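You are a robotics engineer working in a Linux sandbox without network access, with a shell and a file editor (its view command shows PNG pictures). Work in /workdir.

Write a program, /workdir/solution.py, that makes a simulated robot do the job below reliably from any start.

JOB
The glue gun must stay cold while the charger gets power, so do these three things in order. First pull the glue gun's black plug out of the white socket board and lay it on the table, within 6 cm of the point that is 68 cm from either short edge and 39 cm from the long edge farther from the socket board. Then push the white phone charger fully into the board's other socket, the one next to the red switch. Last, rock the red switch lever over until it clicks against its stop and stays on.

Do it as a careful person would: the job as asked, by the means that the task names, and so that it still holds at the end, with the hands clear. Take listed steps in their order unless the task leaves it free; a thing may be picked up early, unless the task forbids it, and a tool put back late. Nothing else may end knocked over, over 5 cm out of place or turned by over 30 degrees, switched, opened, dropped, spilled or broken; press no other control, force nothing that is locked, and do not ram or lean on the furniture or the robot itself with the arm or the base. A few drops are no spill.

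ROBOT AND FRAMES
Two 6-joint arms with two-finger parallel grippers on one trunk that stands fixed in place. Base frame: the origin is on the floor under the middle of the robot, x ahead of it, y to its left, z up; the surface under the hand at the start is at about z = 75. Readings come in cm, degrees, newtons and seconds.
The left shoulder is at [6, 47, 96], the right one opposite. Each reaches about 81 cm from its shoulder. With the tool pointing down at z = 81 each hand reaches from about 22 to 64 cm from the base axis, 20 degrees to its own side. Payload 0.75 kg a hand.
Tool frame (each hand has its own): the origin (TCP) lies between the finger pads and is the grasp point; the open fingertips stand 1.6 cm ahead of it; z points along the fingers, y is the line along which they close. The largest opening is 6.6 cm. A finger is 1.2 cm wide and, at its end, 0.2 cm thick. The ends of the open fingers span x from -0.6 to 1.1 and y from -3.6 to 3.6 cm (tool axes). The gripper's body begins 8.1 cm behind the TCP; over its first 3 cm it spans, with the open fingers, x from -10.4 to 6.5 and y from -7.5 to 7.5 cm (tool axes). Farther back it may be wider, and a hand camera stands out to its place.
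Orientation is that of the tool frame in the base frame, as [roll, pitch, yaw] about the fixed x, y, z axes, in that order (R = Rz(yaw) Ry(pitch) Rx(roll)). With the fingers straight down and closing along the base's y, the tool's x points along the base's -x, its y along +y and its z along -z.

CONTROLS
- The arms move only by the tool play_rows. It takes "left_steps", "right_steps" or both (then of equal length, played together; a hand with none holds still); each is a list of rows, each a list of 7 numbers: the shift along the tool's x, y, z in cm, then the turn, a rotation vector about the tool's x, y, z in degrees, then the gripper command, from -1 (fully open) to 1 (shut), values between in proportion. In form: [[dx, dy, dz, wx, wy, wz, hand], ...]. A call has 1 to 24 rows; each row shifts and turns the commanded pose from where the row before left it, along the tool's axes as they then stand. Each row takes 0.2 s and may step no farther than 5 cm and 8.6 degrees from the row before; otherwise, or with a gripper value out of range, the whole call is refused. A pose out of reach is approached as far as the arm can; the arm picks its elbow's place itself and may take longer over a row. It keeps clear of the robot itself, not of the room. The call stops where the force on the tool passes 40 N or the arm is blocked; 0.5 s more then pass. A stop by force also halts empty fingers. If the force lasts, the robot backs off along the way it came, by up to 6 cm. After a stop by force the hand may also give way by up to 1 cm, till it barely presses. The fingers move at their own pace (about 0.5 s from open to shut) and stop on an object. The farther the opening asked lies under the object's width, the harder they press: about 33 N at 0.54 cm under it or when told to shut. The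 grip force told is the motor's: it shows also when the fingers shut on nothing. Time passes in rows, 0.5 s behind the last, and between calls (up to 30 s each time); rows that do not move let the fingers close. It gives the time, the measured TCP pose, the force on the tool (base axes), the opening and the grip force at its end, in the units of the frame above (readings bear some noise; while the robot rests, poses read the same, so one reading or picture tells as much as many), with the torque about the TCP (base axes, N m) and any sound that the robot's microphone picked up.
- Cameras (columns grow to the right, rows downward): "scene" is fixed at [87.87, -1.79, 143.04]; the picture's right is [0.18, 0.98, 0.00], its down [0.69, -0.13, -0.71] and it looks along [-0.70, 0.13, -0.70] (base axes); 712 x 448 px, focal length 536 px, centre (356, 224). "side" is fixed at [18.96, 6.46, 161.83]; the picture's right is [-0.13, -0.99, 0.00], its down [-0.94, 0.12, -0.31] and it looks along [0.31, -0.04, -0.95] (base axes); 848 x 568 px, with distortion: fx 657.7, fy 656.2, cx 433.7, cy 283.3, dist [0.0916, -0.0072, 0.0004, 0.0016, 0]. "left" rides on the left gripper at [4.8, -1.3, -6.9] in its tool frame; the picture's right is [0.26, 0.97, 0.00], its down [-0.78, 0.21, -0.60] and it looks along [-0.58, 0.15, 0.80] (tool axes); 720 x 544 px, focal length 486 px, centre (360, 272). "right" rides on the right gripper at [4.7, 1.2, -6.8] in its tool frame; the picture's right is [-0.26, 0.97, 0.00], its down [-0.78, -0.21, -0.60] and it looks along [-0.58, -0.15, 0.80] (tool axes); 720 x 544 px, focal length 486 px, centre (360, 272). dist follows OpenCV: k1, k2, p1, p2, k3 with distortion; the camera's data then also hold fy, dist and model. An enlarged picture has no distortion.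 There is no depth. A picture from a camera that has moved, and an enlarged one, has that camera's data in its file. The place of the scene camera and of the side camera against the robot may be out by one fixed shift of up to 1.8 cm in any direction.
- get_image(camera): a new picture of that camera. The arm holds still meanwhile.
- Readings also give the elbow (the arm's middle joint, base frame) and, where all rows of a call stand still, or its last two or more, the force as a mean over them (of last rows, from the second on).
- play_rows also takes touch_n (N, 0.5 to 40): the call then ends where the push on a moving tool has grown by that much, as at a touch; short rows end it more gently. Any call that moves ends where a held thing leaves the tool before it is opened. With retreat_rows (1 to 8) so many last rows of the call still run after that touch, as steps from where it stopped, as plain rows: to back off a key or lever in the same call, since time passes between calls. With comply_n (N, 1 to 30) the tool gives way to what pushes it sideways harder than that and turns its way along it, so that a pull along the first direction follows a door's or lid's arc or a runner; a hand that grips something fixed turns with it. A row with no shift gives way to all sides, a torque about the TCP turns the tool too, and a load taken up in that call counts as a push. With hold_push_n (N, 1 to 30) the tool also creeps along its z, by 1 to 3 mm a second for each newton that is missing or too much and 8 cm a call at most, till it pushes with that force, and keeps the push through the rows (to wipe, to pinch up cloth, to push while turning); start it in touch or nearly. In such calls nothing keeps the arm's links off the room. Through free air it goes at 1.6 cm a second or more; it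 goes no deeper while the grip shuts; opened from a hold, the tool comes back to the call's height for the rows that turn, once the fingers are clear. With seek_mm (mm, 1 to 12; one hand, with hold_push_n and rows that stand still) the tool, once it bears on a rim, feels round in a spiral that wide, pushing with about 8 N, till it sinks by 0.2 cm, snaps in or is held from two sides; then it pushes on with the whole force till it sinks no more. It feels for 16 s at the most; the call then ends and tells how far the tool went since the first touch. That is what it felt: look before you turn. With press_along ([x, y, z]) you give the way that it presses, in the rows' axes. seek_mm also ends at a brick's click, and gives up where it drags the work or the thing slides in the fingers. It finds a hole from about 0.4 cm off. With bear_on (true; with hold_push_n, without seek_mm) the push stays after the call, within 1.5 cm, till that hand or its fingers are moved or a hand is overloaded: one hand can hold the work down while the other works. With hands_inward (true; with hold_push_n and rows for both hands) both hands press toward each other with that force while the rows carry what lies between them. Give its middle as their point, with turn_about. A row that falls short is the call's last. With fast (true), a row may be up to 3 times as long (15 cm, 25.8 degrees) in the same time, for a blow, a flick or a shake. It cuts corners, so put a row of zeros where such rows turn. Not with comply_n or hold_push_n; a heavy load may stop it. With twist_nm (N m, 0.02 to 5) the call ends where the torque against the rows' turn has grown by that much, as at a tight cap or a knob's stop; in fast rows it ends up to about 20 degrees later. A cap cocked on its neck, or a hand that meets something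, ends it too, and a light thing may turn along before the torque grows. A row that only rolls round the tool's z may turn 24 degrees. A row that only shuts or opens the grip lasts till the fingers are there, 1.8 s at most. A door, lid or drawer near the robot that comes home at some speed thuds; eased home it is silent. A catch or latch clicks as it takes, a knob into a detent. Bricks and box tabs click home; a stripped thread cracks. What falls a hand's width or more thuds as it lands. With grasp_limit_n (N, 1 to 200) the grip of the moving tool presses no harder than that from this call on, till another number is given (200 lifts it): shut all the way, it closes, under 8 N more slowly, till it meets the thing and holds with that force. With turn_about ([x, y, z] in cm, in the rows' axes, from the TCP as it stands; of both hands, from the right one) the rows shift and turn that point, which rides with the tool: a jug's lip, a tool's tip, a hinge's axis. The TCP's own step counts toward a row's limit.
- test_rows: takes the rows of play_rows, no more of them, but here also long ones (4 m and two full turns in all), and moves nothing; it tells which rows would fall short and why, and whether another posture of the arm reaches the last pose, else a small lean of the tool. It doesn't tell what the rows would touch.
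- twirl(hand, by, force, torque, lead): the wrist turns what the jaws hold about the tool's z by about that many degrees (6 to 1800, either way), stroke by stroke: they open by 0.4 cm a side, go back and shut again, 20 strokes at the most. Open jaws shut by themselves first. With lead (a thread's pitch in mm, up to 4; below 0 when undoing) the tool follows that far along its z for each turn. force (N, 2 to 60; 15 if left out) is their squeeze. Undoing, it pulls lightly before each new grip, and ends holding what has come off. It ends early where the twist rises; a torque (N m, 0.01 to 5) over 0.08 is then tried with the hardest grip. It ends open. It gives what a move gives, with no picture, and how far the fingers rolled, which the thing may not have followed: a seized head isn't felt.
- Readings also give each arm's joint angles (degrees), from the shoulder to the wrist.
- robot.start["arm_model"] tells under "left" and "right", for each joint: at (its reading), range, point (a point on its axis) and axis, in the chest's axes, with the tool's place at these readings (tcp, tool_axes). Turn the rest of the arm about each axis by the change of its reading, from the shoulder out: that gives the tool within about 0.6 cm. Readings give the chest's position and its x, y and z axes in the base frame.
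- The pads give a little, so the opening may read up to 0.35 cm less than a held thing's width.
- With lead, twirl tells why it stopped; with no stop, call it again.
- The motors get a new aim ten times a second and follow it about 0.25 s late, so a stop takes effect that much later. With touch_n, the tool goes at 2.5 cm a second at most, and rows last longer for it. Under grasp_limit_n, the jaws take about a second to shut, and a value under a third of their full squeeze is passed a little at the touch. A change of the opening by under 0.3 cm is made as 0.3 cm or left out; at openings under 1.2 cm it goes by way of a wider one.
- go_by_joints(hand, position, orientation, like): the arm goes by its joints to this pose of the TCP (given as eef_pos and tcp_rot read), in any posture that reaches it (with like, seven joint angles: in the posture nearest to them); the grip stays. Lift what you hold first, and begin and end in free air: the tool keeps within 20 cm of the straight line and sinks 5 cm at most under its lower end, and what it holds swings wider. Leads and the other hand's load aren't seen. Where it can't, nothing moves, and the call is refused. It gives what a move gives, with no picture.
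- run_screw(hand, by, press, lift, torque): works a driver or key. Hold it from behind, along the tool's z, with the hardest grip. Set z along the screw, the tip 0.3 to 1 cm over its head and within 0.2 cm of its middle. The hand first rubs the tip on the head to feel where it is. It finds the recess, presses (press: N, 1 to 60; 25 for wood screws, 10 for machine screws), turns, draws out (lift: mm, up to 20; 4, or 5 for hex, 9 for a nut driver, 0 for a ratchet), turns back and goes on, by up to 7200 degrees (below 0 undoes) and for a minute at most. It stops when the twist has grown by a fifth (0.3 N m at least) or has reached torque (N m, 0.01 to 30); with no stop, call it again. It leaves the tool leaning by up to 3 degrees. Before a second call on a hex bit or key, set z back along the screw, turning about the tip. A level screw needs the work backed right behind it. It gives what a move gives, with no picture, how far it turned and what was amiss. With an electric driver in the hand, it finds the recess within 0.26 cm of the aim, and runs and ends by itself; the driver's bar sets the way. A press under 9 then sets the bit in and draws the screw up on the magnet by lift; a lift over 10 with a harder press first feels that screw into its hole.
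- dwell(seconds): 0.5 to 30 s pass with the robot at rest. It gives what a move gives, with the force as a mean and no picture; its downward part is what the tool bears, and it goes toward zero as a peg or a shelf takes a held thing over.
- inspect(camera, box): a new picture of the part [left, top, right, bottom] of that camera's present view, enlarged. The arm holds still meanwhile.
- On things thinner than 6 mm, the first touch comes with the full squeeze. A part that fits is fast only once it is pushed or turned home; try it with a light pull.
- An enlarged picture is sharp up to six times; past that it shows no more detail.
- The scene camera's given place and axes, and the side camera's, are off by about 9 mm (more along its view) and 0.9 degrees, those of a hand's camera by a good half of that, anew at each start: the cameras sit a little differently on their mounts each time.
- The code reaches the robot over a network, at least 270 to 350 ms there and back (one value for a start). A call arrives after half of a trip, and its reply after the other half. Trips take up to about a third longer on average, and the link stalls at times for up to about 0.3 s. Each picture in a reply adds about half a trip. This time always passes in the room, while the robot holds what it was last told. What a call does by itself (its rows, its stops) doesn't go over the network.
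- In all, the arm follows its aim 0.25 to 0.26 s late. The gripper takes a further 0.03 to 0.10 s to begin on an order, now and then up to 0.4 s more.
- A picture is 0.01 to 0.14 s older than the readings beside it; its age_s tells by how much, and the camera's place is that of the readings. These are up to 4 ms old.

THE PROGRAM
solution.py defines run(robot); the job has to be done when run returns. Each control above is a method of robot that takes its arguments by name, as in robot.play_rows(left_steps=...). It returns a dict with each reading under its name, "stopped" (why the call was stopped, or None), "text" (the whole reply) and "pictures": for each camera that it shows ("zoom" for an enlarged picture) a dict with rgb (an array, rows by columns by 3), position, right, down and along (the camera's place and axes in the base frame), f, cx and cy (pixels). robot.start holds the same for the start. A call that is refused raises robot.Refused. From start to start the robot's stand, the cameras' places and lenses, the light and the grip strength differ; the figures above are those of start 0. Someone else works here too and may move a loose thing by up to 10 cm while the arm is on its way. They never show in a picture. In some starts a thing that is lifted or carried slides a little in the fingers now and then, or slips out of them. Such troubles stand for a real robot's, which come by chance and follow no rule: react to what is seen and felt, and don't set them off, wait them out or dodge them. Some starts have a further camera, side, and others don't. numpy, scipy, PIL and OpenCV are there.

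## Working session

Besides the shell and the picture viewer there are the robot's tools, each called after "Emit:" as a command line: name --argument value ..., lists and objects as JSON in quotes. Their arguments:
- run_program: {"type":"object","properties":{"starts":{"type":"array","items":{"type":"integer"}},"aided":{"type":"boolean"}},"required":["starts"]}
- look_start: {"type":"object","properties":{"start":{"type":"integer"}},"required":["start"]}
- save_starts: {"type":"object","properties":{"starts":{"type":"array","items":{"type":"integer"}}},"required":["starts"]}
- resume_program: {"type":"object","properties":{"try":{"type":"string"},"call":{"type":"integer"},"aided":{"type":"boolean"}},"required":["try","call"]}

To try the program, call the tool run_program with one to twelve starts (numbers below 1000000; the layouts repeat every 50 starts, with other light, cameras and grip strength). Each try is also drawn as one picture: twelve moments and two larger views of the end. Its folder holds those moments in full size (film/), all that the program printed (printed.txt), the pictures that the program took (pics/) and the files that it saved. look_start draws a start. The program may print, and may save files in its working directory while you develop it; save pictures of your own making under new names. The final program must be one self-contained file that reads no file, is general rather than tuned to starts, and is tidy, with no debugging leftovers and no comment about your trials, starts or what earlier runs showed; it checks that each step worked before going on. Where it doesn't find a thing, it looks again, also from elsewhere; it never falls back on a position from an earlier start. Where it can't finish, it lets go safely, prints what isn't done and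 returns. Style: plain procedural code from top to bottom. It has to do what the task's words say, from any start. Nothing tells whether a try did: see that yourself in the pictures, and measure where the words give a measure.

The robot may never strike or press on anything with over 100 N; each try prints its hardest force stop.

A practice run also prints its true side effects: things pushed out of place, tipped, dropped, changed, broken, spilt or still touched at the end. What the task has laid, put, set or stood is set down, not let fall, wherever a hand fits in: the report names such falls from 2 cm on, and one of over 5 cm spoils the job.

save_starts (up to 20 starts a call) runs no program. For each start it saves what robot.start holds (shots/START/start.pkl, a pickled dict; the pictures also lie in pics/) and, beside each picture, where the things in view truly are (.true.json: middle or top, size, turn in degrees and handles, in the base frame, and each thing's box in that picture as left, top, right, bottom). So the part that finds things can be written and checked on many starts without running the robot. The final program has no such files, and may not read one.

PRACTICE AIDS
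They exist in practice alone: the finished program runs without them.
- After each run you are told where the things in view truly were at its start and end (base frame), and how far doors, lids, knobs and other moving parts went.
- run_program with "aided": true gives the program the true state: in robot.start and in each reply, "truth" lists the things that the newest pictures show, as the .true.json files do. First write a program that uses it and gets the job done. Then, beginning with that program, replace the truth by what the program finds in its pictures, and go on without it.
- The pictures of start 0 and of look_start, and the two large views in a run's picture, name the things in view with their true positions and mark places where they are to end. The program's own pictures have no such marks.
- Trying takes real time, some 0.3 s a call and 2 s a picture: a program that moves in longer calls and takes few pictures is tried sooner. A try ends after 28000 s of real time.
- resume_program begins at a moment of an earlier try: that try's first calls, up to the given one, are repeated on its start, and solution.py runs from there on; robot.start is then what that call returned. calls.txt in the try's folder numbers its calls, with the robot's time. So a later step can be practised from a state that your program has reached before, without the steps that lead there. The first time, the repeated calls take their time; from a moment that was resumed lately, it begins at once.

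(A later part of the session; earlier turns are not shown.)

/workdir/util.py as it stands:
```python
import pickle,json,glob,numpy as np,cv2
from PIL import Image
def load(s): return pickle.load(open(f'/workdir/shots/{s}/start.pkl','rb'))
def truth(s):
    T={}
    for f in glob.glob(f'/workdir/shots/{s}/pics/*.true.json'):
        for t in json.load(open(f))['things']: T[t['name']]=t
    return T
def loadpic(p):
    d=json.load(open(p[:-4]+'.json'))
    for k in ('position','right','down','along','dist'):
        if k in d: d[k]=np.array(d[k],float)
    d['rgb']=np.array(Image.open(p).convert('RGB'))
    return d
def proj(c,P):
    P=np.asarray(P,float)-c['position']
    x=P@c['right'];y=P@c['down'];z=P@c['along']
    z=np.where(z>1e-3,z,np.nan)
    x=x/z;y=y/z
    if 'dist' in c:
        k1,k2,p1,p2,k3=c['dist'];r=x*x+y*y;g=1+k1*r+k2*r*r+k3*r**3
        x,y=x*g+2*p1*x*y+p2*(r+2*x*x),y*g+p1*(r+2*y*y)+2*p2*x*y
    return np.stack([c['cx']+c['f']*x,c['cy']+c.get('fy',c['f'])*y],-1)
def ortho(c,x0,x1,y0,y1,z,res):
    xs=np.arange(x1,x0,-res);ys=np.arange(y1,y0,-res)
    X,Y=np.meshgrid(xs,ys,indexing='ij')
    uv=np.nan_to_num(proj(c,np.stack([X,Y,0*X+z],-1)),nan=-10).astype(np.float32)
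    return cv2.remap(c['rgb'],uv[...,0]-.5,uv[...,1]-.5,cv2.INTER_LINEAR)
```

```bash
cd /workdir && cat vision.py things.py
```

```text
# ---------------------------------------------------------------- fitting outlines to pictures
# A shape is a list of convex parts. Each is known by the kind of edge that its outline makes.

EDGE, LINE, DARK, RED = range(4)        # any step, a thin dark line, darker inside, redder inside


def part(points, kind, weight, solid=False):
    return {"points": np.asarray(points, float), "kind": kind, "weight": weight, "solid": solid}


def block(x, y, z, corner=0.0):
    """Points on a box between these limits, with its upright edges rounded."""
    angles = np.radians([quarter * 90 + step for quarter in range(4) for step in range(0, 91, 15)])
    signs = np.repeat([[1, 1], [-1, 1], [-1, -1], [1, -1]], 7, axis=0)
    rim = np.mean([x, y], axis=1) + signs * (np.ptp([x, y], axis=1) / 2 - corner)
    rim = rim + corner * np.c_[np.cos(angles), np.sin(angles)]
    return np.vstack([np.c_[rim, np.full(len(rim), height)] for height in z])


def round_block(x, y, z, radius):
    return block((x - radius, x + radius), (y - radius, y + radius), z, radius)


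def new_view(picture):
    """A picture without distortion, as logarithmic colours, with its camera's pose and matrix."""
    matrix = np.array([[picture["f"], 0, picture["cx"] - 0.5], [0, picture.get("fy", picture["f"]), picture["cy"] - 0.5], [0, 0, 1]])
    rgb = np.asarray(picture["rgb"], np.uint8)
    free = np.ones(rgb.shape[:2], np.uint8)
    if picture.get("dist") is not None:
        rgb, free = (cv2.undistort(image, matrix, np.array(picture["dist"], float)) for image in (rgb, free))
        free = cv2.erode(free, np.ones((7, 7), np.uint8))
    colours = np.log(cv2.GaussianBlur(rgb.astype(np.float32), (0, 0), 0.9) + 25)
    axes = Rotation.from_matrix(np.array([picture["right"], picture["down"], picture["along"]]).T).as_matrix()
    grain = np.median(np.abs(np.gradient(colours, axis=1))[rgb > np.median(rgb) * 0.8])
    return {"colours": colours, "matrix": matrix, "pose": frame(picture["position"], axes),
            "faint": 0.003 + 2 * float(grain), "free": free}


def project(view, poses, points):
    """The pixels of points that are given in a thing's frame, for one pose of it or for many."""
    camera = view["matrix"] @ (np.linalg.inv(view["pose"]) @ poses)[..., :3, :]
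    rays = np.swapaxes(camera[..., :3] @ points.T + camera[..., 3:], -1, -2)
    return rays[..., :2] / np.maximum(rays[..., 2:], 0.3)


def on_level(view, pixels, height):
    """Where the rays through these pixels meet a level plane."""
    rays = np.c_[pixels, np.ones(len(pixels))] @ np.linalg.inv(view["matrix"]).T @ view["pose"][:3, :3].T
    return view["pose"][:3, 3] + rays * (height - view["pose"][2, 3]) / np.minimum(rays[:, 2:], -1e-3)


def lookup(image, pixels, *layers):
    """The image's values at these pixels; zero outside it."""
    columns, rows = np.moveaxis(np.rint(pixels).astype(int), -1, 0)
    height, width = image.shape[-2:]
    inside = (columns >= 0) & (columns < width) & (rows >= 0) & (rows < height)
    return image[(*layers, rows.clip(0, height - 1), columns.clip(0, width - 1))] * inside


def cover(view, shape, pose, margin=0):
    """The mask of the pixels that a shape covers."""
    mask = np.zeros_like(view["free"])
    for piece in shape:
        hull = cv2.convexHull(np.rint(project(view, pose, piece["points"])).astype(np.int32))
        cv2.fillConvexPoly(mask, hull, 1)
        cv2.polylines(mask, [hull], True, 1, 2 * margin + 1)
    return mask


def outline(view, shape, pose, step):
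    """Points along the outlines, so many pixels apart, with their tangents, kinds, weights and parts."""
    pixels = [project(view, pose, piece["points"]).astype(np.float32) for piece in shape]
    hulls = [cv2.convexHull(corners, returnPoints=False)[:, 0] for corners in pixels]
    rows = []
    for number, (piece, corners, hull) in enumerate(zip(shape, pixels, hulls)):
        loop = np.r_[hull, hull[0]]
        lengths = np.r_[0, np.cumsum(np.linalg.norm(np.diff(corners[loop], axis=0), axis=1))]
        count = int(np.clip(lengths[-1] / step, 12, 1200 / step))
        marks = (np.arange(count) + 0.5) * lengths[-1] / count
        points, ahead = (np.stack([np.interp(at, lengths, axis) for axis in piece["points"][loop].T], axis=1)
                         for at in (marks, marks + 0.3))
        shown = np.ones(count, bool)
        for other in range(number + 1, len(shape)):
            if shape[other]["solid"]:
                shown &= np.array([cv2.pointPolygonTest(pixels[other][hulls[other]], spot.tolist(), True) < -1.5
                                   for spot in project(view, pose, points)])
        rows.append(np.c_[points, ahead, np.tile([piece["kind"], piece["weight"] / count, number], (count, 1))][shown])
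    rows = np.vstack(rows)
    return rows[:, :3], rows[:, 3:6], rows[:, 6].astype(int), rows[:, 7], rows[:, 8].astype(int)


def outward(view, poses, points, ahead):
    """The pixels of outline points, and the outline's outward normals there."""
    pixels = project(view, poses, points)
    tangents = project(view, poses, ahead) - pixels
    return pixels, tangents[..., ::-1] * [1, -1] / (np.linalg.norm(tangents, axis=-1, keepdims=True) + 1e-9)


def strengths(view, slope, bend):
    """From the colours' first and second derivatives across an outline: each kind's strength, 1 being just clear."""
    return np.stack([np.sqrt(np.mean(slope ** 2, axis=-1)) / view["faint"], bend.mean(axis=-1) / (0.7 * view["faint"]),
                     slope.mean(axis=-1) / 0.07, (slope[..., 1] - slope[..., 0]) / 0.06]).clip(0)


def edge_maps(view):
    """At half size, for each kind and for 16 directions: how near a clear edge is, beyond what is usual around."""
    if "maps" not in view:
        down, across = np.gradient(view["colours"], axis=(0, 1))
        second = [*np.gradient(down, axis=(0, 1)), np.gradient(across, axis=1)]
        free = cv2.erode(view["free"], np.ones((5, 5), np.uint8))
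        raw = []
        for angle in np.arange(16) * np.pi / 8:
            cos, sin = np.float32(np.cos(angle)), np.float32(np.sin(angle))
            raw.append(strengths(view, cos * across + sin * down, sin * sin * second[0] + 2 * sin * cos * second[1] + cos * cos * second[2]))
        strongest = np.max(raw, axis=0)
        maps = []
        for layers in raw:
            layers = np.clip(layers - 0.7, 0, 1) * (layers > 0.92 * strongest) * free
            near = [cv2.blur(cv2.dilate(cv2.blur(layer, (3, 3)), np.ones((5, 5), np.uint8))[::2, ::2], (3, 3)) for layer in layers]
            maps.append([layer - cv2.blur(layer, (25, 25)) for layer in near])
        view["maps"] = np.array(maps)
    return view["maps"]


def varied(pose, changes):
    """The pose, shifted (cm) and turned (degrees) in its own axes by each of these six-vectors."""
    poses = np.tile(np.eye(4), (len(changes), 1, 1))
    poses[:, :3, :3] = Rotation.from_rotvec(changes[:, 3:], degrees=True).as_matrix()
    poses[:, :3, 3] = changes[:, :3]
    return pose @ poses


def rough_scores(view, shape, poses, like):
    """How well the outline that the shape has at one pose lies on edges when it is put at each of the others."""
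    points, ahead, kinds, weights, _ = outline(view, shape, like, 14)
    scores = []
    for first in range(0, len(poses), 2000):
        pixels, normals = outward(view, poses[first:first + 2000], points, ahead)
        directions = np.rint(np.arctan2(normals[..., 1], normals[..., 0]) * 8 / np.pi).astype(int) % 16
        scores.append(lookup(edge_maps(view), pixels / 2, directions, kinds) @ weights)
    return np.concatenate(scores)


def nearest_edges(view, pixels, normals, kinds, reach):
    """Along each normal: how many pixels away the likeliest edge lies, and how clear it is (0 to 1)."""
    steps = np.arange(-reach - 3, reach + 4)
    spots = pixels[:, None] + steps[:, None] * normals[:, None]
    along = normals[:, None, ::-1] * [1, -1]
    profiles = np.mean([cv2.remap(view["colours"], (spots + side * along).astype(np.float32), None, cv2.INTER_LINEAR,
                                  borderMode=cv2.BORDER_REPLICATE) for side in (-1.5, 0, 1.5)], axis=0)
    each = np.arange(len(pixels))
    strength = strengths(view, np.gradient(profiles, axis=1)[:, 1:-1], np.diff(profiles, 2, axis=1))[kinds, each]
    before, peak, after = strength[:, 1:-3], strength[:, 2:-2], strength[:, 3:-1]
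    clear = np.clip(peak - 0.5, 0, 1) * (peak >= before) * (peak > after) * lookup(view["free"], spots[:, 3:-3])
    best = np.argmax(clear * (1 + 0.1 * np.log1p(peak)) * (1 - 0.5 * np.abs(steps[3:-3]) / reach), axis=1)
    between = 0.5 * (after - before) / np.maximum(2 * peak - before - after, 1e-6)
    return steps[3:-3][best] + between[each, best].clip(-0.5, 0.5), clear[each, best]


def refine(view, shape, guess, spread, change, reaches):
    """Draw the outline onto the edges. Gives the change from the guess and, for each part, the weight in view and matched."""
    probes = np.vstack([np.zeros(6), 0.01 * np.eye(6)])
    for reach in reaches:
        pose = varied(guess, change[None])[0]
        points, ahead, kinds, weights, parts = outline(view, shape, pose, 4)
        pixels, normals = outward(view, pose, points, ahead)
        offsets, clear = nearest_edges(view, pixels, normals, kinds, reach)
        for _ in range(4):
            moved = np.sum((project(view, varied(guess, change + probes), points) - pixels) * normals, axis=-1)
            slopes, misses = (moved[1:] - moved[0]) / 0.01, offsets - moved[0]
            trust = 10 * weights * clear / (1 + (misses / (0.3 * reach)) ** 2) ** 2
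            change = change + np.linalg.solve((slopes * trust) @ slopes.T + np.diag(spread ** -2), (slopes * trust) @ misses - change / spread ** 2)
    seen = np.bincount(parts, weights * lookup(view["free"], pixels), len(shape))
    matched = np.bincount(parts, weights * clear * np.exp(-(misses / 1.5) ** 2), len(shape))
    return change, seen, matched


def fit(view, shape, guess, spread, tries=6000, reaches=(8, 6, 4, 3, 3)):
    """The best pose near a guess whose errors have this spread (cm, degrees), and how much of the outline it matches."""
    spread, random = np.array(spread, float), np.random.default_rng(0)
    changes = np.vstack([np.zeros(6), random.normal(size=(tries, 6)) * spread])
    scores = rough_scores(view, shape, varied(guess, changes), guess)
    fits = []
    for _ in range(5):
        change = changes[np.argmax(scores)]
        scores[np.linalg.norm(changes[:, :3] - change[:3], axis=1) < 0.5 * spread[:3].max()] = -np.inf
        for narrowing in (0.4, 0.2, 0.1):
            near = change + np.vstack([np.zeros(6), random.normal(size=(400, 6)) * narrowing * np.minimum(spread, [1, 1, 1, 6, 6, 6])])
            change = near[np.argmax(rough_scores(view, shape, varied(guess, near), varied(guess, change[None])[0]))]
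        fits.append(refine(view, shape, guess, spread, change, reaches))
    for reach in (24, 14, 0):
        change, seen, matched = max(fits, key=lambda found: found[2].sum() - 0.03 * np.sum((found[0] / spread) ** 2))
        if reach:
            fits.append(refine(view, shape, guess, spread, change, (reach, reach, 8, 5, 3, 3)))
    return varied(guess, change[None])[0], matched.sum() / (seen.sum() + 1), matched / (seen + 1e-6)

# ---------------------------------------------------------------- the things (cm)
# The board's frame lies on the free socket's face: y points to the switch, z up. The frame of the plug or
# the charger lies between the roots of its pins, so that it matches its socket's frame once it is home.

TABLE_HEIGHT = 75.0
FACE_HEIGHT = 3.1                                        # of the sockets' faces over the table
BOARD_HALF_WIDTH = 4.8
PIN_LENGTH = 1.9
GUN_SOCKET = frame([0, -10, 0])
ROCKER_PIVOT = np.array([0, 10.8, -0.6])
PLUG_MIDDLE = np.array([0, 0, 1.0])


def moved(shape, pose):
    return [dict(piece, points=place(pose, piece["points"])) for piece in shape]


def rocker(angle):
    body = part(block((-1.2, 1.2), (-0.74, 0.74), [-0.32, 0.43], 0.15), RED, 4, solid=True)
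    return moved([body], frame(ROCKER_PIVOT, turn([0, angle, 0])))


def fingers(opening):
    finger = np.vstack([block((-0.3, 0.69), (0, 0.17), [1.6]), block((-2.42, 1.96), (0.57, 2.7), [-4.5])])
    return [part((finger + [0, opening / 2, 0]) * [1, side, 1], DARK, 8) for side in (1, -1)]


def pin(y):
    tip = np.vstack([round_block(0, y, [-1.8], 0.213), round_block(0, y, [-PIN_LENGTH], 0.13)])
    return [part(tip, EDGE, 2), part(block((-0.05, 0.05), sorted((y, 1.32 * y)), [0, -1.76]), EDGE, 3),
            part(round_block(0, y, [0, -1.8], 0.213), EDGE, 3, solid=True)]


FACE = [part(block((-4.175, 4.175), (-4.175, 4.175), [-0.15], 0.3), EDGE, 3, solid=True), part(round_block(0, 0, [0], 2.495), LINE, 4)]
HOLES = [part(round_block(0, y, [0], 0.25), DARK, 1.5) for y in (-0.95, 0.95)]
BASE = [part(block((-BOARD_HALF_WIDTH, BOARD_HALF_WIDTH), (-16, 14), [-1], 0.3), EDGE, 4)] + FACE + moved(FACE, GUN_SOCKET)
PLUG = [part(block((-2.19, 2.07), (-2.03, 2.03), [0, 2], 0.8), DARK, 4, solid=True)]
CHARGER = pin(-0.95) + pin(0.95) + [part(np.vstack([block((-2.11, 2.11), (-2, 2), [0, 3.81], 0.78),
                                                    block((-1.94, 1.94), (-1.83, 1.83), [3.98], 0.61)]), EDGE, 10, solid=True)]
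BOARD_AT_FIRST = BASE + HOLES + rocker(-12) + moved(PLUG, GUN_SOCKET)
BOARD_EMPTY = BASE + HOLES + moved(HOLES, GUN_SOCKET) + rocker(-12)
BOARD_CHARGING = BASE + moved(HOLES, GUN_SOCKET) + CHARGER[-1:]
```

```bash
cd /workdir && cat finding.py
```

```text
# ---------------------------------------------------------------- looking

ROUGH, FINE = [2, 2, 1.5, 3, 3, 3], [0.4, 0.4, 0.4, 1.2, 1.2, 1.2]      # doubt after a long move, and after a short one


def calibrate_camera(arm):
    """Learn from the open fingers in the picture how the hand's camera truly sits on the tool."""
    picture = arm["robot"].start["pictures"][arm["side"]]
    for _ in range(3):
        view = new_view(picture)
        tool, match, _ = fit(view, fingers(arm["width"]), arm["read"], [0.5, 0.5, 0.5, 0.3, 0.3, 0.3], 3000, (40, 25, 15, 8, 4, 3))
        if match > 0.55:
            arm["camera"] = np.linalg.inv(tool) @ view["pose"]
            return
        move(arm, shifted(true_pose(arm), [-3, 0, -3]))
        picture = arm["robot"].get_image(camera=arm["side"])["pictures"][arm["side"]]
    raise GiveUp(f"the {arm['side']} camera does not show its fingers")


def look(arm, picture=None):
    """A view from the hand's camera, placed by the tool's true pose, with the fingers masked."""
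    picture = picture or arm["robot"].get_image(camera=arm["side"])["pictures"][arm["side"]]
    view = new_view(picture)
    view["pose"] = true_pose(arm) @ arm["camera"]
    view["free"] &= 1 - cover(view, fingers(arm["width"]), true_pose(arm), 5)
    dev_look(arm, picture, view)  #DEV
    return view


def take_bearings(arm, view, board, shape, doubt):
    """Correct the tool's and the view's pose by where the board shows; False if it does not show clearly."""
    seen, match, _ = fit(view, shape, board, doubt)
    dev_fit('board', view, shape, board, seen, match)  #DEV
    if match < 0.45:
        return False
    correction = board @ np.linalg.inv(seen)
    tool, view["pose"] = correction @ true_pose(arm), correction @ view["pose"]
    arm["twist"], arm["offset"] = tool[:3, :3] @ arm["read"][:3, :3].T, tool[:3, 3] - arm["read"][:3, 3]
    return True


def view_from(arm, pose, board, shape):
    """Go to a viewpoint and take bearings there, or else from a little aside; gives the view."""
    for aside in ([0, 0, 0], [-2, -3, 1], [-2, 3, 2], [-5, 0, 4]):
        travel(arm, shifted(pose, aside))
        view = look(arm)
        if take_bearings(arm, view, board, shape, ROUGH):
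            return view
    raise GiveUp(f"the {arm['side']} hand cannot make out the socket board")


def board_in(view):
    """The board's pose in this view, or None: each red patch is tried as its switch, at every heading."""
    red = (view["colours"][..., 0] - view["colours"][..., 1] > 0.45) & (view["free"] > 0)
    _, _, sizes, middles = cv2.connectedComponentsWithStats(red.astype(np.uint8))
    spots = on_level(view, middles[sizes[:, 4] > 15], TABLE_HEIGHT + FACE_HEIGHT + ROCKER_PIVOT[2])
    poses = np.array([frame(spot, turn([0, 0, heading])) @ frame(-ROCKER_PIVOT) for spot in spots for heading in range(0, 360, 3)])
    if not len(poses):
        return None
    guess = poses[np.argmax(rough_scores(view, BOARD_AT_FIRST, poses, poses[0]))]
    pose, match, parts = fit(view, BOARD_AT_FIRST, guess, [0.5, 0.5, 1, 2, 2, 2], 1500)
    return pose if match > 0.55 and parts[-2] > 0.3 else None


def heading_of(direction):
    return np.degrees(np.arctan2(direction[1], direction[0]))


def find_board(robot, left, right):
    """The board's pose, set level on the table. All later moves are made relative to it."""
    views = [new_view(robot.start["pictures"][camera]) for camera in ("scene", "side") if camera in robot.start["pictures"]]
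    for arm, y in ((None, 0), (left, 22), (right, -8), (left, 8), (right, -24)):
        if arm:
            move(arm, frame([34, y, 108], pointing(0)))
            views = [look(arm)]
            move(arm, frame([30, 30 if arm is left else -30, 108], pointing(0)))
            views.append(new_view(robot.get_image(camera="scene")["pictures"]["scene"]))
        for view in views:
            pose = board_in(view)
            if pose is not None:
                spot = on_level(view, project(view, pose, np.zeros((1, 3))), TABLE_HEIGHT + FACE_HEIGHT)[0]
                return frame(spot, turn([0, 0, heading_of(pose[:3, 0])]))
    raise GiveUp("the socket board was not found")


def table_edge(view, board, heading):
    """How far the table reaches from the free socket in this direction of the board's frame, and how many cm of that edge show."""
    out, along = np.meshgrid(np.arange(8, 100, 0.25), np.arange(-70, 70, 1.0))
    points = np.c_[out.ravel(), along.ravel(), np.full(out.size, -FACE_HEIGHT)]
    around = project(view, board, np.mgrid[-15:25, -25:25, -FACE_HEIGHT:-3].reshape(3, -1).T)
    channels = np.moveaxis(view["colours"], 2, 0)
    table = np.percentile(lookup(channels, around[lookup(view["free"], around) > 0], slice(None)), 70, axis=1)
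    best = (0, 0)
    for slant in np.arange(-3, 3.1, 0.5):
        pixels = project(view, board @ frame(rotation=turn([0, 0, heading + slant])), points).reshape(*out.shape, 2)
        colours, shown = lookup(channels, pixels, slice(None)) - table[:, None, None], lookup(view["free"], pixels) > 0
        inside = colours[..., :-16]
        ends = (inside.mean(axis=0) > -0.45) & (np.ptp(inside, axis=0) < 0.2) & shown[:, :-16] & shown[:, 16:]
        for ahead in (4, 7, 10, 16):
            ends &= np.abs(np.roll(colours, -ahead, axis=2)[..., :-16] - inside).max(axis=0) > 0.25
        lengths = np.convolve(ends.sum(axis=0), np.ones(3) / 3, "same")
        best = max(best, (lengths.max(), out[0, 2 + np.argmax(lengths)]))
    return best[::-1]


def find_spot(robot, left, board):
    """The plug's place on the table, in the board's frame: 39 cm from the far edge and 68 cm from the short ones."""
    xs, ys = [], []
    views = [look(left, robot.start["pictures"]["left"])] if np.allclose(left["read"][:3, 3], robot.start["left_eef_pos"]) else []
    views += [new_view(robot.start["pictures"][camera]) for camera in ("scene", "side") if camera in robot.start["pictures"]]
    for viewpoint in (None, ([-14, 10, 32], 15), ([-12, 16, 28], 30), ([-16, 4, 34], 0)):
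        if viewpoint:
            move(left, board @ frame(viewpoint[0], pointing(0, viewpoint[1])))
            views = [look(left)]
        for view in views:
            seen, match, _ = fit(view, BOARD_AT_FIRST, board, ROUGH)
            for heading, found, sign, inset in ((0, xs, 1, 39), (90, ys, 1, 68), (-90, ys, -1, 68)):
                reach, length = table_edge(view, seen, heading)
                if match > 0.55 and length > 14 and reach > inset / 2:
                    found += [sign * (reach - inset)] * int(length)
        if xs and ys:
            return np.array([np.median(xs), np.median(ys), -FACE_HEIGHT])
    raise GiveUp("the table's edges were not found")


def search(view, shape, attitudes, heights, spread, near, radius):
    """Fits of a shape that lies anywhere in the view, at about one of these heights and near a point; the best first."""
    rows, columns = view["free"].shape
    pixels = np.mgrid[10:columns - 10:9, 10:rows - 10:9].reshape(2, -1).T
    guesses, chosen = [], []
    for height in heights:
        spots = on_level(view, pixels[lookup(view["free"], pixels) > 0], height)
        spots = spots[np.linalg.norm(spots - near, axis=1) < radius]
        for attitude in attitudes if len(spots) else ():
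            poses = np.tile(frame(rotation=attitude), (len(spots), 1, 1))
            poses[:, :3, 3] = spots
            scores = rough_scores(view, shape, poses, frame(np.median(spots, axis=0), attitude))
            guesses.append((scores.max(), poses[np.argmax(scores)]))
    for _, pose in sorted(guesses, key=lambda guess: -guess[0]):
        if len(chosen) < 8 and sum(np.linalg.norm(pose[:3, 3] - other[:3, 3]) < 2 for other in chosen) < 3:
            chosen.append(pose)
    return sorted((fit(view, shape, pose, spread, 600) for pose in chosen), key=lambda found: -found[1])


def shade_of(view, shape, pose):
    """How bright the inside of a shape is against the table, as a logarithm."""
    light = view["colours"].mean(axis=2)
    inside = light[cover(view, shape, pose) & view["free"] > 0]
    return np.median(inside) - np.percentile(light, 75) if inside.size else np.nan
```

```bash
cd /workdir && cat job.py
```

```text
# ---------------------------------------------------------------- the glue gun's plug

PLUG_GRIP = frame([-0.5, 0, 1.9], pointing(35))          # the tool in the plug's frame
ARCH = 11                                                # how high the plug is carried


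def grip_plug(right, board, plug):
    """Close the fingers on the plug, in its socket or loose. Gives the tool's pose in the plug's upright frame."""
    shape = BOARD_EMPTY + moved(PLUG, np.linalg.inv(board) @ plug)
    heading = (heading_of(board[:3, :3].T @ plug[:3, 0]) + 45) % 90 - 45
    upright = frame(place(plug, PLUG_MIDDLE) - PLUG_MIDDLE, board[:3, :3] @ turn([0, 0, heading]))
    view_from(right, upright @ frame([-8, 2, 6]) @ PLUG_GRIP, board, shape)
    for back, within in (([-3, 0, 3], 0.3), ([0, 0, 0], 0.15), ([0, 0, 0], 0.15)):
        move(right, upright @ frame(back) @ PLUG_GRIP, within, 1.5)
        take_bearings(right, look(right), board, shape, FINE)
        if miss_of(right, upright @ PLUG_GRIP)[0] < 0.25:
            break
    take_hold(right)
    say(right, 'grip', upright @ PLUG_GRIP)  #DEV
    return np.linalg.inv(upright) @ true_pose(right)


def pull_plug(right):
    """Pull upward, harder and harder and rocking a little. True once the pins are free and the plug is still held."""
    gripped = true_pose(right)
    for force, axis in [(force, axis) for force in (14, 18, 22, 25, 28, 31) for axis in ([0, 0, 3], [3, 0, 0], [0, 3, 0])]:
        risen = true_pose(right)[2, 3] - gripped[2, 3]
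        print('  pull', force, round(risen, 2), right['force'], right['width'])  #DEV
        if risen > PIN_LENGTH + 0.4 or not holds(right):
            return holds(right)
        work_along(right, shifted(gripped, risen * UP), force, axis)
    relax(right)
    return False


def lay_plug(right, board, spot, grip):
    """Stand the plug on the table; True if it was held all the way.

    Its stiff cord pushes back, so it goes on the spot's side that faces the board. It goes there in a
    high arch, which makes the cord bend upward instead of sweeping over the table.
    """
    down = board @ frame([max(spot[0] - 4, BOARD_HALF_WIDTH + 3.4), spot[1], spot[2] + PIN_LENGTH]) @ grip
    down = shifted(down, [XX, 0, 0])  #DEV
    above = shifted(down, ARCH * UP)
    move(right, above, 1.5, 2, via=[frame([*true_pose(right)[:2, 3], above[2, 3]], above[:3, :3])])
    if holds(right):
        move(right, shifted(down, 0.8 * UP), 0.4, 1.5)
    if holds(right):
        command(right, [pressing(right, shifted(down, -0.2 * UP), -6 * UP)], 0.5)
    say(right, 'down', down)  #DEV
    return holds(right)


def find_plug(right, board):
    """The plug's pose, on the table or on the board, from one viewpoint after another."""
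    attitudes = [board[:3, :3] @ turn([0, 0, heading]) for heading in range(-45, 45, 10)]
    heights = TABLE_HEIGHT + np.array([PIN_LENGTH, FACE_HEIGHT + PIN_LENGTH])
    for viewpoint in ([-4, -10, 14], [-8, -8, 14], [-5, -16, 15], [-8, -3, 12], [-12, -12, 20]):
        view = view_from(right, board @ frame(viewpoint, pointing(10)), board, BOARD_EMPTY)
        for pose, match, _ in search(view, PLUG, attitudes, heights, [0.6, 0.6, 1, 10, 10, 6], place(board, [3, -10, 0]), 13):
            dev_fit('plug', view, PLUG, board, pose, match); print(round(shade_of(view, PLUG, pose), 2), tr('glue gun plug'), tr('small motor'))  #DEV
            if match > 0.5 and shade_of(view, PLUG, pose) < -0.6:
                return pose
    raise GiveUp("the glue gun's plug was not found")


def plug_is_laid(board, spot, plug):
    x, y, z = place(np.linalg.inv(board) @ plug, np.zeros(3))
    return x > BOARD_HALF_WIDTH + 1.7 and z < 0 and np.hypot(max(abs(x - spot[0]) - 0.7, 0), y - spot[1]) < 5.8


def unplug_glue_gun(right, board, spot):
    plug = board @ GUN_SOCKET
    for _ in range(6):
        grip = grip_plug(right, board, plug)
        set_down = pull_plug(right) and lay_plug(right, board, spot, grip)
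        let_go(right)
        plug = find_plug(right, board)
        if set_down and plug_is_laid(board, spot, plug):
            return
    raise GiveUp("the glue gun's plug does not lie at its place")


# ---------------------------------------------------------------- the charger

LYING = turn([0, -90, 0]) @ turn([0, 0, 180])            # the charger on its side, pins along x
CHARGER_GRIP = frame([-1.1, 0, 1.95], pointing(58))      # the tool in the charger's frame


def find_charger(left, board):
    """The pose of the charger where it lies, from one viewpoint after another."""
    attitudes = [turn([0, 0, heading]) @ LYING for heading in range(0, 360, 10)]
    for viewpoint in ([3, 10, 16], [6, 2, 20], [6, 16, 20], [-4, 8, 22], [0, -4, 22]):
        view = view_from(left, board @ frame(viewpoint, pointing(32, 0, 180)), board, BOARD_EMPTY)
        for pose, match, parts in search(view, CHARGER, attitudes, [TABLE_HEIGHT + 2.1], [0.6, 0.4, 0.4, 5, 3, 3], board[:3, 3], 30):
            dev_fit('charger', view, CHARGER, board @ frame(rotation=LYING), pose, match); print(parts, round(shade_of(view, CHARGER, pose), 2), tr('phone charger'))  #DEV
            if match > 0.62 and shade_of(view, CHARGER, pose) > -0.6:
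                return pose
    raise GiveUp("the charger was not found")


def take_charger(left, charger):
    """Grip the lying charger, looking again on the way in. Gives its pose in the tool's frame, or None."""
    for back, within in ((6, 0.4), (0, 0.25), (0, 0.25)):
        move(left, charger @ CHARGER_GRIP @ frame([0, 0, -back]), within, 1.5)
        view = look(left)
        seen, match, _ = fit(view, CHARGER, charger, [0.5, 0.5, 0.5, 2, 1, 1])
        dev_fit('charger', view, CHARGER, charger, seen, match)  #DEV
        if match < 0.55:
            return None
        charger = seen
        if miss_of(left, charger @ CHARGER_GRIP)[0] < 0.35:
            break
    take_hold(left)
    held = np.linalg.inv(true_pose(left)) @ charger
    if holds(left):
        move(left, shifted(true_pose(left), 5 * UP), 1, 1.5)
    say(left, 'lifted')  #DEV
    return look_at_held(left, held)[0] if holds(left) else None


def look_at_held(left, held):
    """The charger's pose in the tool's frame as the camera shows it now, and the view with the charger masked."""
    view = look(left)
    whole = dict(view, free=np.ones_like(view["free"]))
    guess = true_pose(left) @ held
    pose, match, _ = fit(whole, CHARGER, guess, [0.2, 0.1, 0.2, 2, 3, 2], 1500)
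    if match < 0.62:
        pose, match, _ = max((pose, match, None), fit(whole, CHARGER, guess, [0.7, 0.15, 0.7, 4, 12, 3], 12000), key=lambda found: found[1])
    dev_fit('held', view, CHARGER, guess, pose, match)  #DEV
    if match < 0.5:
        pose = guess
    view["free"] &= 1 - cover(view, CHARGER, pose, 3)
    return np.linalg.inv(true_pose(left)) @ pose, view


def carry_charger(left, board, held, bearings):
    """Turn the pins down. The way leads up and out beyond the board, which lays the cable clear of socket and switch."""
    above = [board @ frame(point) @ np.linalg.inv(held) for point in ([12, 9, 10], [12, 9, 19], [12, 8, 6], [3, 0, 4])]
    travel(left, above[0], 3)
    left.update(bearings)
    for pose in above[1:]:
        if holds(left):
            move(left, pose, 1.5)


def start_pins(left, board, held):
    """Bring the pins over the holes by eye and push them in a little. Gives the charger's pose in the tool's frame, or None."""
    hover = frame([0, 0, PIN_LENGTH + 0.5])
    for _ in range(4):
        move(left, board @ frame([-3.5, 0, PIN_LENGTH + 1]) @ np.linalg.inv(held), 0.4, 1)
        for doubt in ([0.8, 0.8, 0.6, 2, 2, 2], FINE, FINE, FINE, FINE):
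            if not holds(left):
                return None
            held, view = look_at_held(left, held)
            take_bearings(left, view, board, BOARD_EMPTY, doubt)
            miss = np.linalg.inv(board @ hover) @ true_pose(left) @ held
            print('charger at', six(board, true_pose(left) @ held), tr('phone charger'))  #DEV
            if np.hypot(*place(miss, [0, 0, -PIN_LENGTH])[:2]) < 0.18 and np.linalg.norm(turn_vector(miss[:3, :3])) < 2.5:
                break
            move(left, board @ hover @ np.linalg.inv(held), 0.15, 1)
        for height, force in ((PIN_LENGTH, 3), (1.5, 8), (1.0, 14)):
            command(left, [pressing(left, board @ frame([0, 0, height]) @ np.linalg.inv(held), -force * UP)], 0.3)
        print('started', six(board, true_pose(left) @ held))  #DEV
        if gap_of(left, board, held) < PIN_LENGTH - 0.35:
            return held
        move(left, board @ frame([0, 0, PIN_LENGTH + 1]) @ np.linalg.inv(held), 0.5, 1)
    raise GiveUp("the charger's pins do not find the holes")


def gap_of(left, board, held):
    return (true_pose(left) @ held)[2, 3] - board[2, 3]


def push_home(left, board, held):
    """Push harder and harder until the charger snaps in. True if it was heard to."""
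    left["heard"] = ""
    for force, axis in [(force, axis) for force in (20, 24, 28, 32) for axis in ([0, 0, 1.5], [0, 1.5, 0])]:
        home = "snap" in left["heard"]
        work_along(left, board @ np.linalg.inv(held), -force, [0, 0, 0] if home else axis)
        print('  push', force, six(board, true_pose(left) @ held), left['force'])  #DEV
        if home or not holds(left):
            break
    relax(left)
    return "snap" in left["heard"]


def charger_gap(left, board):
    """How far the charger's body stands off the socket's face, or None if it is not in the socket."""
    for viewpoint in ([-7, 2, 8], [-8, 5, 10], [-8, -2, 10]):
        view = view_from(left, board @ frame(viewpoint, pointing(35)), board, BOARD_CHARGING)
        pose, match, _ = fit(view, CHARGER[-1:], board @ frame([0, 0, 0.3]), [0.03, 0.03, 0.6, 1, 1, 1], 500)
        dev_fit('gap', view, CHARGER[-1:], board, pose, match); print(tr('phone charger'))  #DEV
        if match > 0.5:
            return pose[2, 3] - board[2, 3]
    return None


def plug_in_charger(left, board):
    view_from(left, board @ frame([-9, 0, 3.5]) @ CHARGER_GRIP, board, BOARD_EMPTY)
    bearings = {"twist": left["twist"], "offset": left["offset"]}
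    gap = None
    for _ in range(7):
        if gap is None:
            held = take_charger(left, find_charger(left, board))
            if held is not None:
                carry_charger(left, board, held, bearings)
                held = start_pins(left, board, held) if holds(left) else None
        else:
            left.update(bearings)
            grip = board @ frame([0, 0, gap + 0.4]) @ CHARGER_GRIP
            move(left, grip, 0.2, 1.5, via=[grip @ frame([0, 0, -6])])
            set_grip(left, 0)
            held = np.linalg.inv(true_pose(left)) @ board @ frame([0, 0, gap])
        if held is None:
            let_go(left)
            continue
        bearings = {"twist": left["twist"], "offset": left["offset"]}
        snapped = push_home(left, board, held)
        let_go(left)
        gap = charger_gap(left, board)
        if gap is not None and gap < (0.3 if snapped else 0.1):
            return
    raise GiveUp("the charger is not fully in its socket")


# ---------------------------------------------------------------- the switch

FINGERTIP = frame([0.69, 0, 1.6])                        # the lower corner of the shut fingers, in the tool's frame


def rocker_angle(left, board):
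    """The rocker's angle by eye: about -12 degrees when it is off, 12 when it is on."""
    pivot = board @ frame(ROCKER_PIVOT)
    shape = moved(rocker(0), frame(-ROCKER_PIVOT))
    for viewpoint in ([-8, 4, 8], [-8, 7, 9], [-9, 1, 10]):
        view = view_from(left, board @ frame(viewpoint, pointing(28)), board, BOARD_CHARGING)
        pose, match, _ = fit(view, shape, pivot, [0.06, 0.06, 0.06, 0.3, 12, 0.3], 300)
        dev_fit('rocker', view, shape, pivot, pose, match); print(T.get('socket board switch', {}).get('now'))  #DEV
        if match > 0.35:
            return turn_vector(pivot[:3, :3].T @ pose[:3, :3])[1]
    return np.nan


def press_rocker(left, board, strongest):
    """Press the rocker's raised end down with the shut fingertips, harder and harder. True if it was heard to click."""
    def tip_at(x, z):
        return board @ frame(ROCKER_PIVOT + [x, 0, z], pointing(30)) @ np.linalg.inv(FINGERTIP)

    view_from(left, tip_at(-8, 7), board, BOARD_CHARGING + rocker(-12))
    set_grip(left, 0)
    for x, z, within in ((-1.5, 3, 0.3), (0.8, 1.4, 0.15), (0.8, 1.4, 0.15)):
        move(left, tip_at(x, z), within, 1.5)
        take_bearings(left, look(left), board, BOARD_CHARGING + rocker(-12), FINE)
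        if miss_of(left, tip_at(0.8, 1.4))[0] < 0.25:
            break
    say(left, 'over', tip_at(0.8, 1.4))  #DEV
    left["heard"] = ""
    for force in range(4, strongest + 1, 4):
        command(left, [pressing(left, tip_at(0.9, 0.4), -force * UP)], 0.4)
        say(left, force, tip_at(0.8, 0.4))  #DEV
        if "click" in left["heard"] or left["stopped"]:
            break
    move(left, tip_at(-3, 6), 1.5, 1.5, via=[tip_at(0.8, 3)])
    set_grip(left, FULLY_OPEN)
    return "click" in left["heard"]


def switch_on(left, board):
    for strongest in (16, 24, 28, 32, 32):
        clicked = press_rocker(left, board, strongest)
        angle = rocker_angle(left, board)
        if angle > 6 or (clicked and not angle < 0):
            return
    raise GiveUp("the switch does not stay on")


# ---------------------------------------------------------------- the job

def run(robot):
    robot = Spy(robot)  #DEV
    global ARCH, XX; ARCH, XX = VAR.get(str(np.round(robot.start['left_eef_pos'], 2).tolist()), (ARCH, 0)); print('VAR', ARCH, XX)  #DEV
    left, right = new_arm(robot, "left"), new_arm(robot, "right")
    undone = ["laying the glue gun's plug on the table", "plugging in the charger", "switching the board on"]
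    try:
        calibrate_camera(left)
        calibrate_camera(right)
        board = find_board(robot, left, right)
        spot = find_spot(robot, left, board)
        print(board[:3, 3], spot)  #DEV
        park(left)
        unplug_glue_gun(right, board, spot)
        undone.pop(0)
        park(right)
        plug_in_charger(left, board)
        undone.pop(0)
        switch_on(left, board)
        undone.pop(0)
        park(left)
        print("Done: the glue gun is unplugged, the charger is in and the switch is on.")
        look(left); shot(robot, 'end', around=place(board, [12, 0, 0]), size=32); print('END', tr('glue gun plug'), tr('phone charger'), tr('small motor'), T['socket board switch']['now']) if T else 0  #DEV
    except (GiveUp, robot.Refused) as trouble:
        print(f"Stopped: {trouble}. Not done: {', '.join(undone) or 'parking the arm'}.")
        for arm in (left, right):
            withdraw(arm)
```

```bash
cd /workdir && cat devtools.py; cat t11.py; cat t12.py; cat dev.py; ls runs | tail -30; nproc
```

```text
import pickle
T={};SN=[]
np.set_printoptions(precision=2,suppress=True,linewidth=170)
def upd(r):
    t=r.get('truth') or []
    if isinstance(t,dict): t=t['things']
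    for x in t: T[x['name']]=x
def tr(n): return [T[n].get(k) for k in('centre','yaw','tilt')] if n in T else None
def six(a,b):
    d=np.linalg.inv(a)@b;return np.r_[d[:3,3],turn_vector(d[:3,:3])]
class Spy:
    def __init__(s,r): s.r=r;s.start=r.start;s.Refused=r.Refused;s.n=0;upd(r.start)
    def __getattr__(s,k):
        def f(**kw):
            x=getattr(s.r,k)(**kw);upd(x);s.n+=1;s.clock=x.get('clock')
            h=[l for l in x['text'].split('\n') if 'heard' in l]
            if x['stopped'] or h: print('   call',s.n,k,x['stopped'] and x['stopped'][:110],h)
            return x
        return f
def say(arm,w='',ref=None):
    t=true_pose(arm);print(arm['robot'].n,w,t[:3,3] if ref is None else six(ref,t),'F',arm['force'],arm['width'])
def dev_look(arm,picture,view):
    view['n']=arm['robot'].n
    pickle.dump(dict(pic=picture,pose=view['pose'],tool=true_pose(arm),read=arm['read'],angles=arm['angles'],width=arm['width'],T=dict(T),cam=arm['side']),open('v_%03d.pkl'%view['n'],'wb'))
def dev_fit(tag,view,shape,guess,seen,match):
    print('  ',view.get('n'),tag,six(guess,seen),round(match,2))
    if 'im' not in view: view['im']=np.clip(np.exp(view['colours'])-25,0,255).astype(np.uint8).copy()
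    for u in project(view,seen,outline(view,shape,seen,6)[0]):
        if abs(u).max()<5000: cv2.circle(view['im'],(int(round(u[0])),int(round(u[1]))),1,(0,255,0) if tag=='board' else (255,0,255),-1)
    cv2.imwrite('f_%03d.jpg'%view.get('n',0),view['im'][...,::-1])
def shot(robot,tag,cam='scene',around=None,size=22):
    if cam not in robot.start['pictures']: return
    if around is None: p=robot.get_image(camera=cam)['pictures'][cam]
    else:
        v=new_view(robot.start['pictures'][cam]);u=project(v,np.eye(4),np.array([around]))[0]
        h,w=v['free'].shape;r=size*v['matrix'][0,0]/np.linalg.norm(v['pose'][:3,3]-around)
        p=robot.inspect(camera=cam,box=[int(max(0,u[0]-r)),int(max(0,u[1]-r*h/w)),int(min(w,u[0]+r)),int(min(h,u[1]+r*h/w))])['pictures']['zoom']
    cv2.imwrite('x_%03d_%s.jpg'%(robot.n,tag),np.asarray(p['rgb'])[...,::-1])

_log=open('log.txt','w')
import builtins
def print(*a): builtins.print(*a,file=_log,flush=True)
exec(open('dev.py').read())
def dev_fit(*a): pass
def dev_look(*a): pass
def reload(f):
    d=ld(f);v=new_view(d['pic']);v['pose']=d['pose'];v['free']&=1-cover(v,fingers(d['width']),d['tool'],5);return d,v
def board_of(f):
    l=[x for x in open(f.rsplit('/',1)[0]+'/log.txt') if x.startswith('[')][0];return frame([float(x) for x in l[1:l.index(']')].split()])
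def bear(v,B,shape):
    seen,m,_=fit(v,shape,B,ROUGH);v['pose']=B@np.linalg.inv(seen)@v['pose'];return m
if __name__=='__main__':
  for f in ['016_start6/v_066','016_start7/v_072','017_start12/v_053','017_start10/v_077','017_start10/v_101','017_start12/v_067']:
    f='runs/'+f+'.pkl';d,v=reload(f);B=board_of(f);m=bear(v,B,BOARD_CHARGING);pv=B@frame(ROCKER_PIVOT)
    p,q,_=fit(v,moved(rocker(0),frame(-ROCKER_PIVOT)),pv,[0.06,0.06,0.06,0.3,12,0.3],300);print(f,round(m,2),six(pv,p),round(q,2),d['T']['socket board switch']['now'])
  for f in ['017_start9/v_017','017_start9/v_019','017_start9/v_061','017_start9/v_068','017_start9/v_082','017_start12/v_021','016_start6/v_027']:
    f='runs/'+f+'.pkl';d,v=reload(f);B=board_of(f);m=bear(v,B,BOARD_EMPTY);t=time.time()
    r=search(v,PLUG,[turn([0,0,h]) for h in range(-45,45,10)],75+np.array([1.9,5]),[0.6,0.6,1,10,10,6],place(B,[3,-10,0]),13)
    print(f,round(m,2),round(time.time()-t,1),[(six(B,p).round(1).tolist(),round(q,2)) for p,q,_ in r[:2]],d['T']['glue gun plug']['centre'])
exec(open('t11.py').read().split("if __name__")[0])
import util
class R: pass
C=ld('/tmp/views.pkl') if os.path.exists('/tmp/views.pkl') else {}
for s in map(int,sys.argv[1:]):
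    r=R();r.start=util.load(s)
    if s not in C:
        L=new_arm(r,'left');calibrate_camera(L);Rr=new_arm(r,'right');calibrate_camera(Rr);B=find_board(r,L,None)
        views=[(a['side'],look(a,r.start['pictures'][a['side']])) for a in(L,Rr)]+[(c,new_view(r.start['pictures'][c])) for c in('scene','side') if c in r.start['pictures']]
        C[s]=dict(cams={a['side']:a['camera'] for a in(L,Rr)},B=B,v=[(c,v['pose'],v['free'],fit(v,BOARD_AT_FIRST,B,ROUGH)[:2]) for c,v in views])
        pickle.dump(C,open('/tmp/views.pkl','wb'))
    out=[]
    for c,pose,free,(seen,m) in C[s]['v']:
        v=new_view(r.start['pictures'][c]);v['pose']=pose;v['free']=free
        es=[(n,*table_edge(v,seen,h),t) for n,h,t in(('x',0,51),('y',90,58),('Y',-90,78))]
        out.append(c[:2]+' '+' '.join('%s%+.1f/%d'%(n,e-t,l) for n,e,l,t in es if l>12 and m>.55 and e>t/2-6))
    print(s,' | '.join(out))
for f in sorted(glob.glob('runs/020_start25/v_00[0-9].pkl'))[:3]:
    d,v=reload(f);B=board_of(f);seen,m,_=fit(v,BOARD_AT_FIRST,B,ROUGH);print(np.array([table_edge(v,seen,h) for h in(0,90,-90)]).ravel())
import pickle,glob,time,sys
for f in ('motion.py','vision.py','shapes.py','things.py','finding.py'): exec(open('/workdir/'+f).read())
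from PIL import Image
def ld(f): return pickle.load(open(f,'rb'))
def draw(view,items,tag=''):
    im=np.clip(np.exp(view['colours'])-25,0,255).astype(np.uint8).copy()
    im[view['free']==0]=(im[view['free']==0]*.6+[0,0,80]).astype(np.uint8)
    for shape,pose,col in items:
        pts=outline(view,shape,pose,5)[0]
        for u in project(view,pose,pts):
            if abs(u).max()<5000: cv2.circle(im,(int(round(u[0])),int(round(u[1]))),1,col,-1)
    cv2.putText(im,tag,(4,im.shape[0]-8),0,.6,(255,255,0),2)
    return im
def sheet(ims,cols,w,fn='/tmp/a.png'):
    ims=[cv2.resize(m,(w,int(m.shape[0]*w/m.shape[1])),interpolation=cv2.INTER_AREA if w<m.shape[1] else cv2.INTER_CUBIC) for m in ims]
    h=max(m.shape[0] for m in ims);W=np.zeros((h*((len(ims)+cols-1)//cols),w*cols,3),np.uint8)
    for i,m in enumerate(ims): W[h*(i//cols):h*(i//cols)+m.shape[0],w*(i%cols):w*(i%cols+1)]=m
    Image.fromarray(W).save(fn)
def six(a,b):
    d=np.linalg.inv(a)@b;return np.r_[d[:3,3],turn_vector(d[:3,:3])]
np.set_printoptions(precision=2,suppress=True,linewidth=170)
def sdist(view,piece,pose,px):
    c=project(view,pose,piece['points']);h=c[cv2.convexHull(c.astype(np.float32),returnPoints=False)[:,0]]
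    t=np.roll(h,-1,0)-h;l=np.linalg.norm(t,axis=1);k=l>1e-4;n=t[k][:,::-1]*[1,-1]/l[k,None]
    return ((px[:,None]-h[k])*n).sum(-1).max(1)
def bundle(items,P,free,reaches=(8,8,6,4,3,3,3),prior=.3):
    # items: dict(view,guess,spread,change,shape=fn(P))
    P=dict(P);P0=dict(P)
    for reach in reaches:
        H=np.eye(len(free))/prior**2;g=np.array([(P0[k]-P[k])/prior**2 for k in free]);back=[];rs=[]
        for it in items:
            v=it['view'];S=it['shape'](P);pose=varied(it['guess'],it['change'][None])[0]
            pts,ah,kinds,w,parts=outline(v,S,pose,4);px,n=outward(v,pose,pts,ah);off,cl=nearest_edges(v,px,n,kinds,reach)
            e=px+n*off[:,None]
            def res(S,ch):
                pose=varied(it['guess'],ch[None])[0];r=np.zeros(len(e))
                for k in np.unique(parts): r[parts==k]=sdist(v,S[k],pose,e[parts==k])
                return r
            r=res(S,it['change']);tr=10*w*cl/(1+(r/(.35*reach))**2)**2
            A=np.array([(res(S,it['change']+.005*np.eye(6)[i])-r)/.005 for i in range(6)])
            B=np.array([(res(it['shape']({**P,k:P[k]+.005}),it['change'])-r)/.005 for k in free])
            sp=np.array(it['spread'],float);Hi=np.linalg.inv((A*tr)@A.T+np.diag(sp**-2));gi=-(A*tr)@r-it['change']/sp**2;C=(A*tr)@B.T
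            H+=(B*tr)@B.T-C.T@Hi@C;g+=-(B*tr)@r-C.T@Hi@gi;back.append((Hi,gi,C));rs.append(np.sum(w*cl*np.exp(-(r/1.5)**2))/np.sum(w*lookup(v['free'],px)))
        dP=np.linalg.solve(H,g)
        for k,x in zip(free,dP): P[k]+=x
        for it,(Hi,gi,C) in zip(items,back): it['change']=it['change']+Hi@(gi-C@dP)
        print(reach,round(np.mean(rs),3),round(np.min(rs),3))
    print({k:round(float(x),3) for k,x in P.items()});print(dict(zip(free,np.sqrt(np.diag(np.linalg.inv(H))).round(3).tolist())))
    return P
def readpose(d,side): return frame(d[side+'_eef_pos'],Rotation.from_euler('xyz',d[side+'_tcp_rot'],degrees=True).as_matrix())
import os
MOUNTS=ld('/tmp/mounts.pkl') if os.path.exists('/tmp/mounts.pkl') else {}
def mount(start,side):
    if (start,side) not in MOUNTS:
        import util
        d=util.load(start);v=new_view(d['pictures'][side]);R=readpose(d,side)
        P,q,_=fit(v,finger_shape(F,d[side+'_width']),R,[.5,.5,.5,.3,.3,.3],3000,(40,25,15,8,4,3))
        MOUNTS[start,side]=(np.linalg.inv(R)@P,q);pickle.dump(MOUNTS,open('/tmp/mounts.pkl','wb'))
    return MOUNTS[start,side][0]
def snapview(f):
    d=ld(f);v=new_view(d['pic']);s=int(f.split('start')[1].split('/')[0])
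    if d['cam'] in('left','right'):
        d['tool']=d['read']@mount(s,d['cam'])
        v['free']=1-cover(v,finger_shape(F,d['width']),d['tool'],5)
    d['B']=frame([46.5,d['T']['socket']['centre'][1],78.1])
    return d,v
016_start7
017_start10
017_start11
017_start12
017_start9
018_start9
019_start12
019_start13
019_start14
019_start15
019_start16
019_start17
019_start18
019_start19
019_start20
019_start21
019_start22
019_start23
020_start24
020_start25
020_start26
020_start27
020_start28
020_start29
020_start30
020_start31
020_start32
020_start33
020_start34
020_start35
2
```

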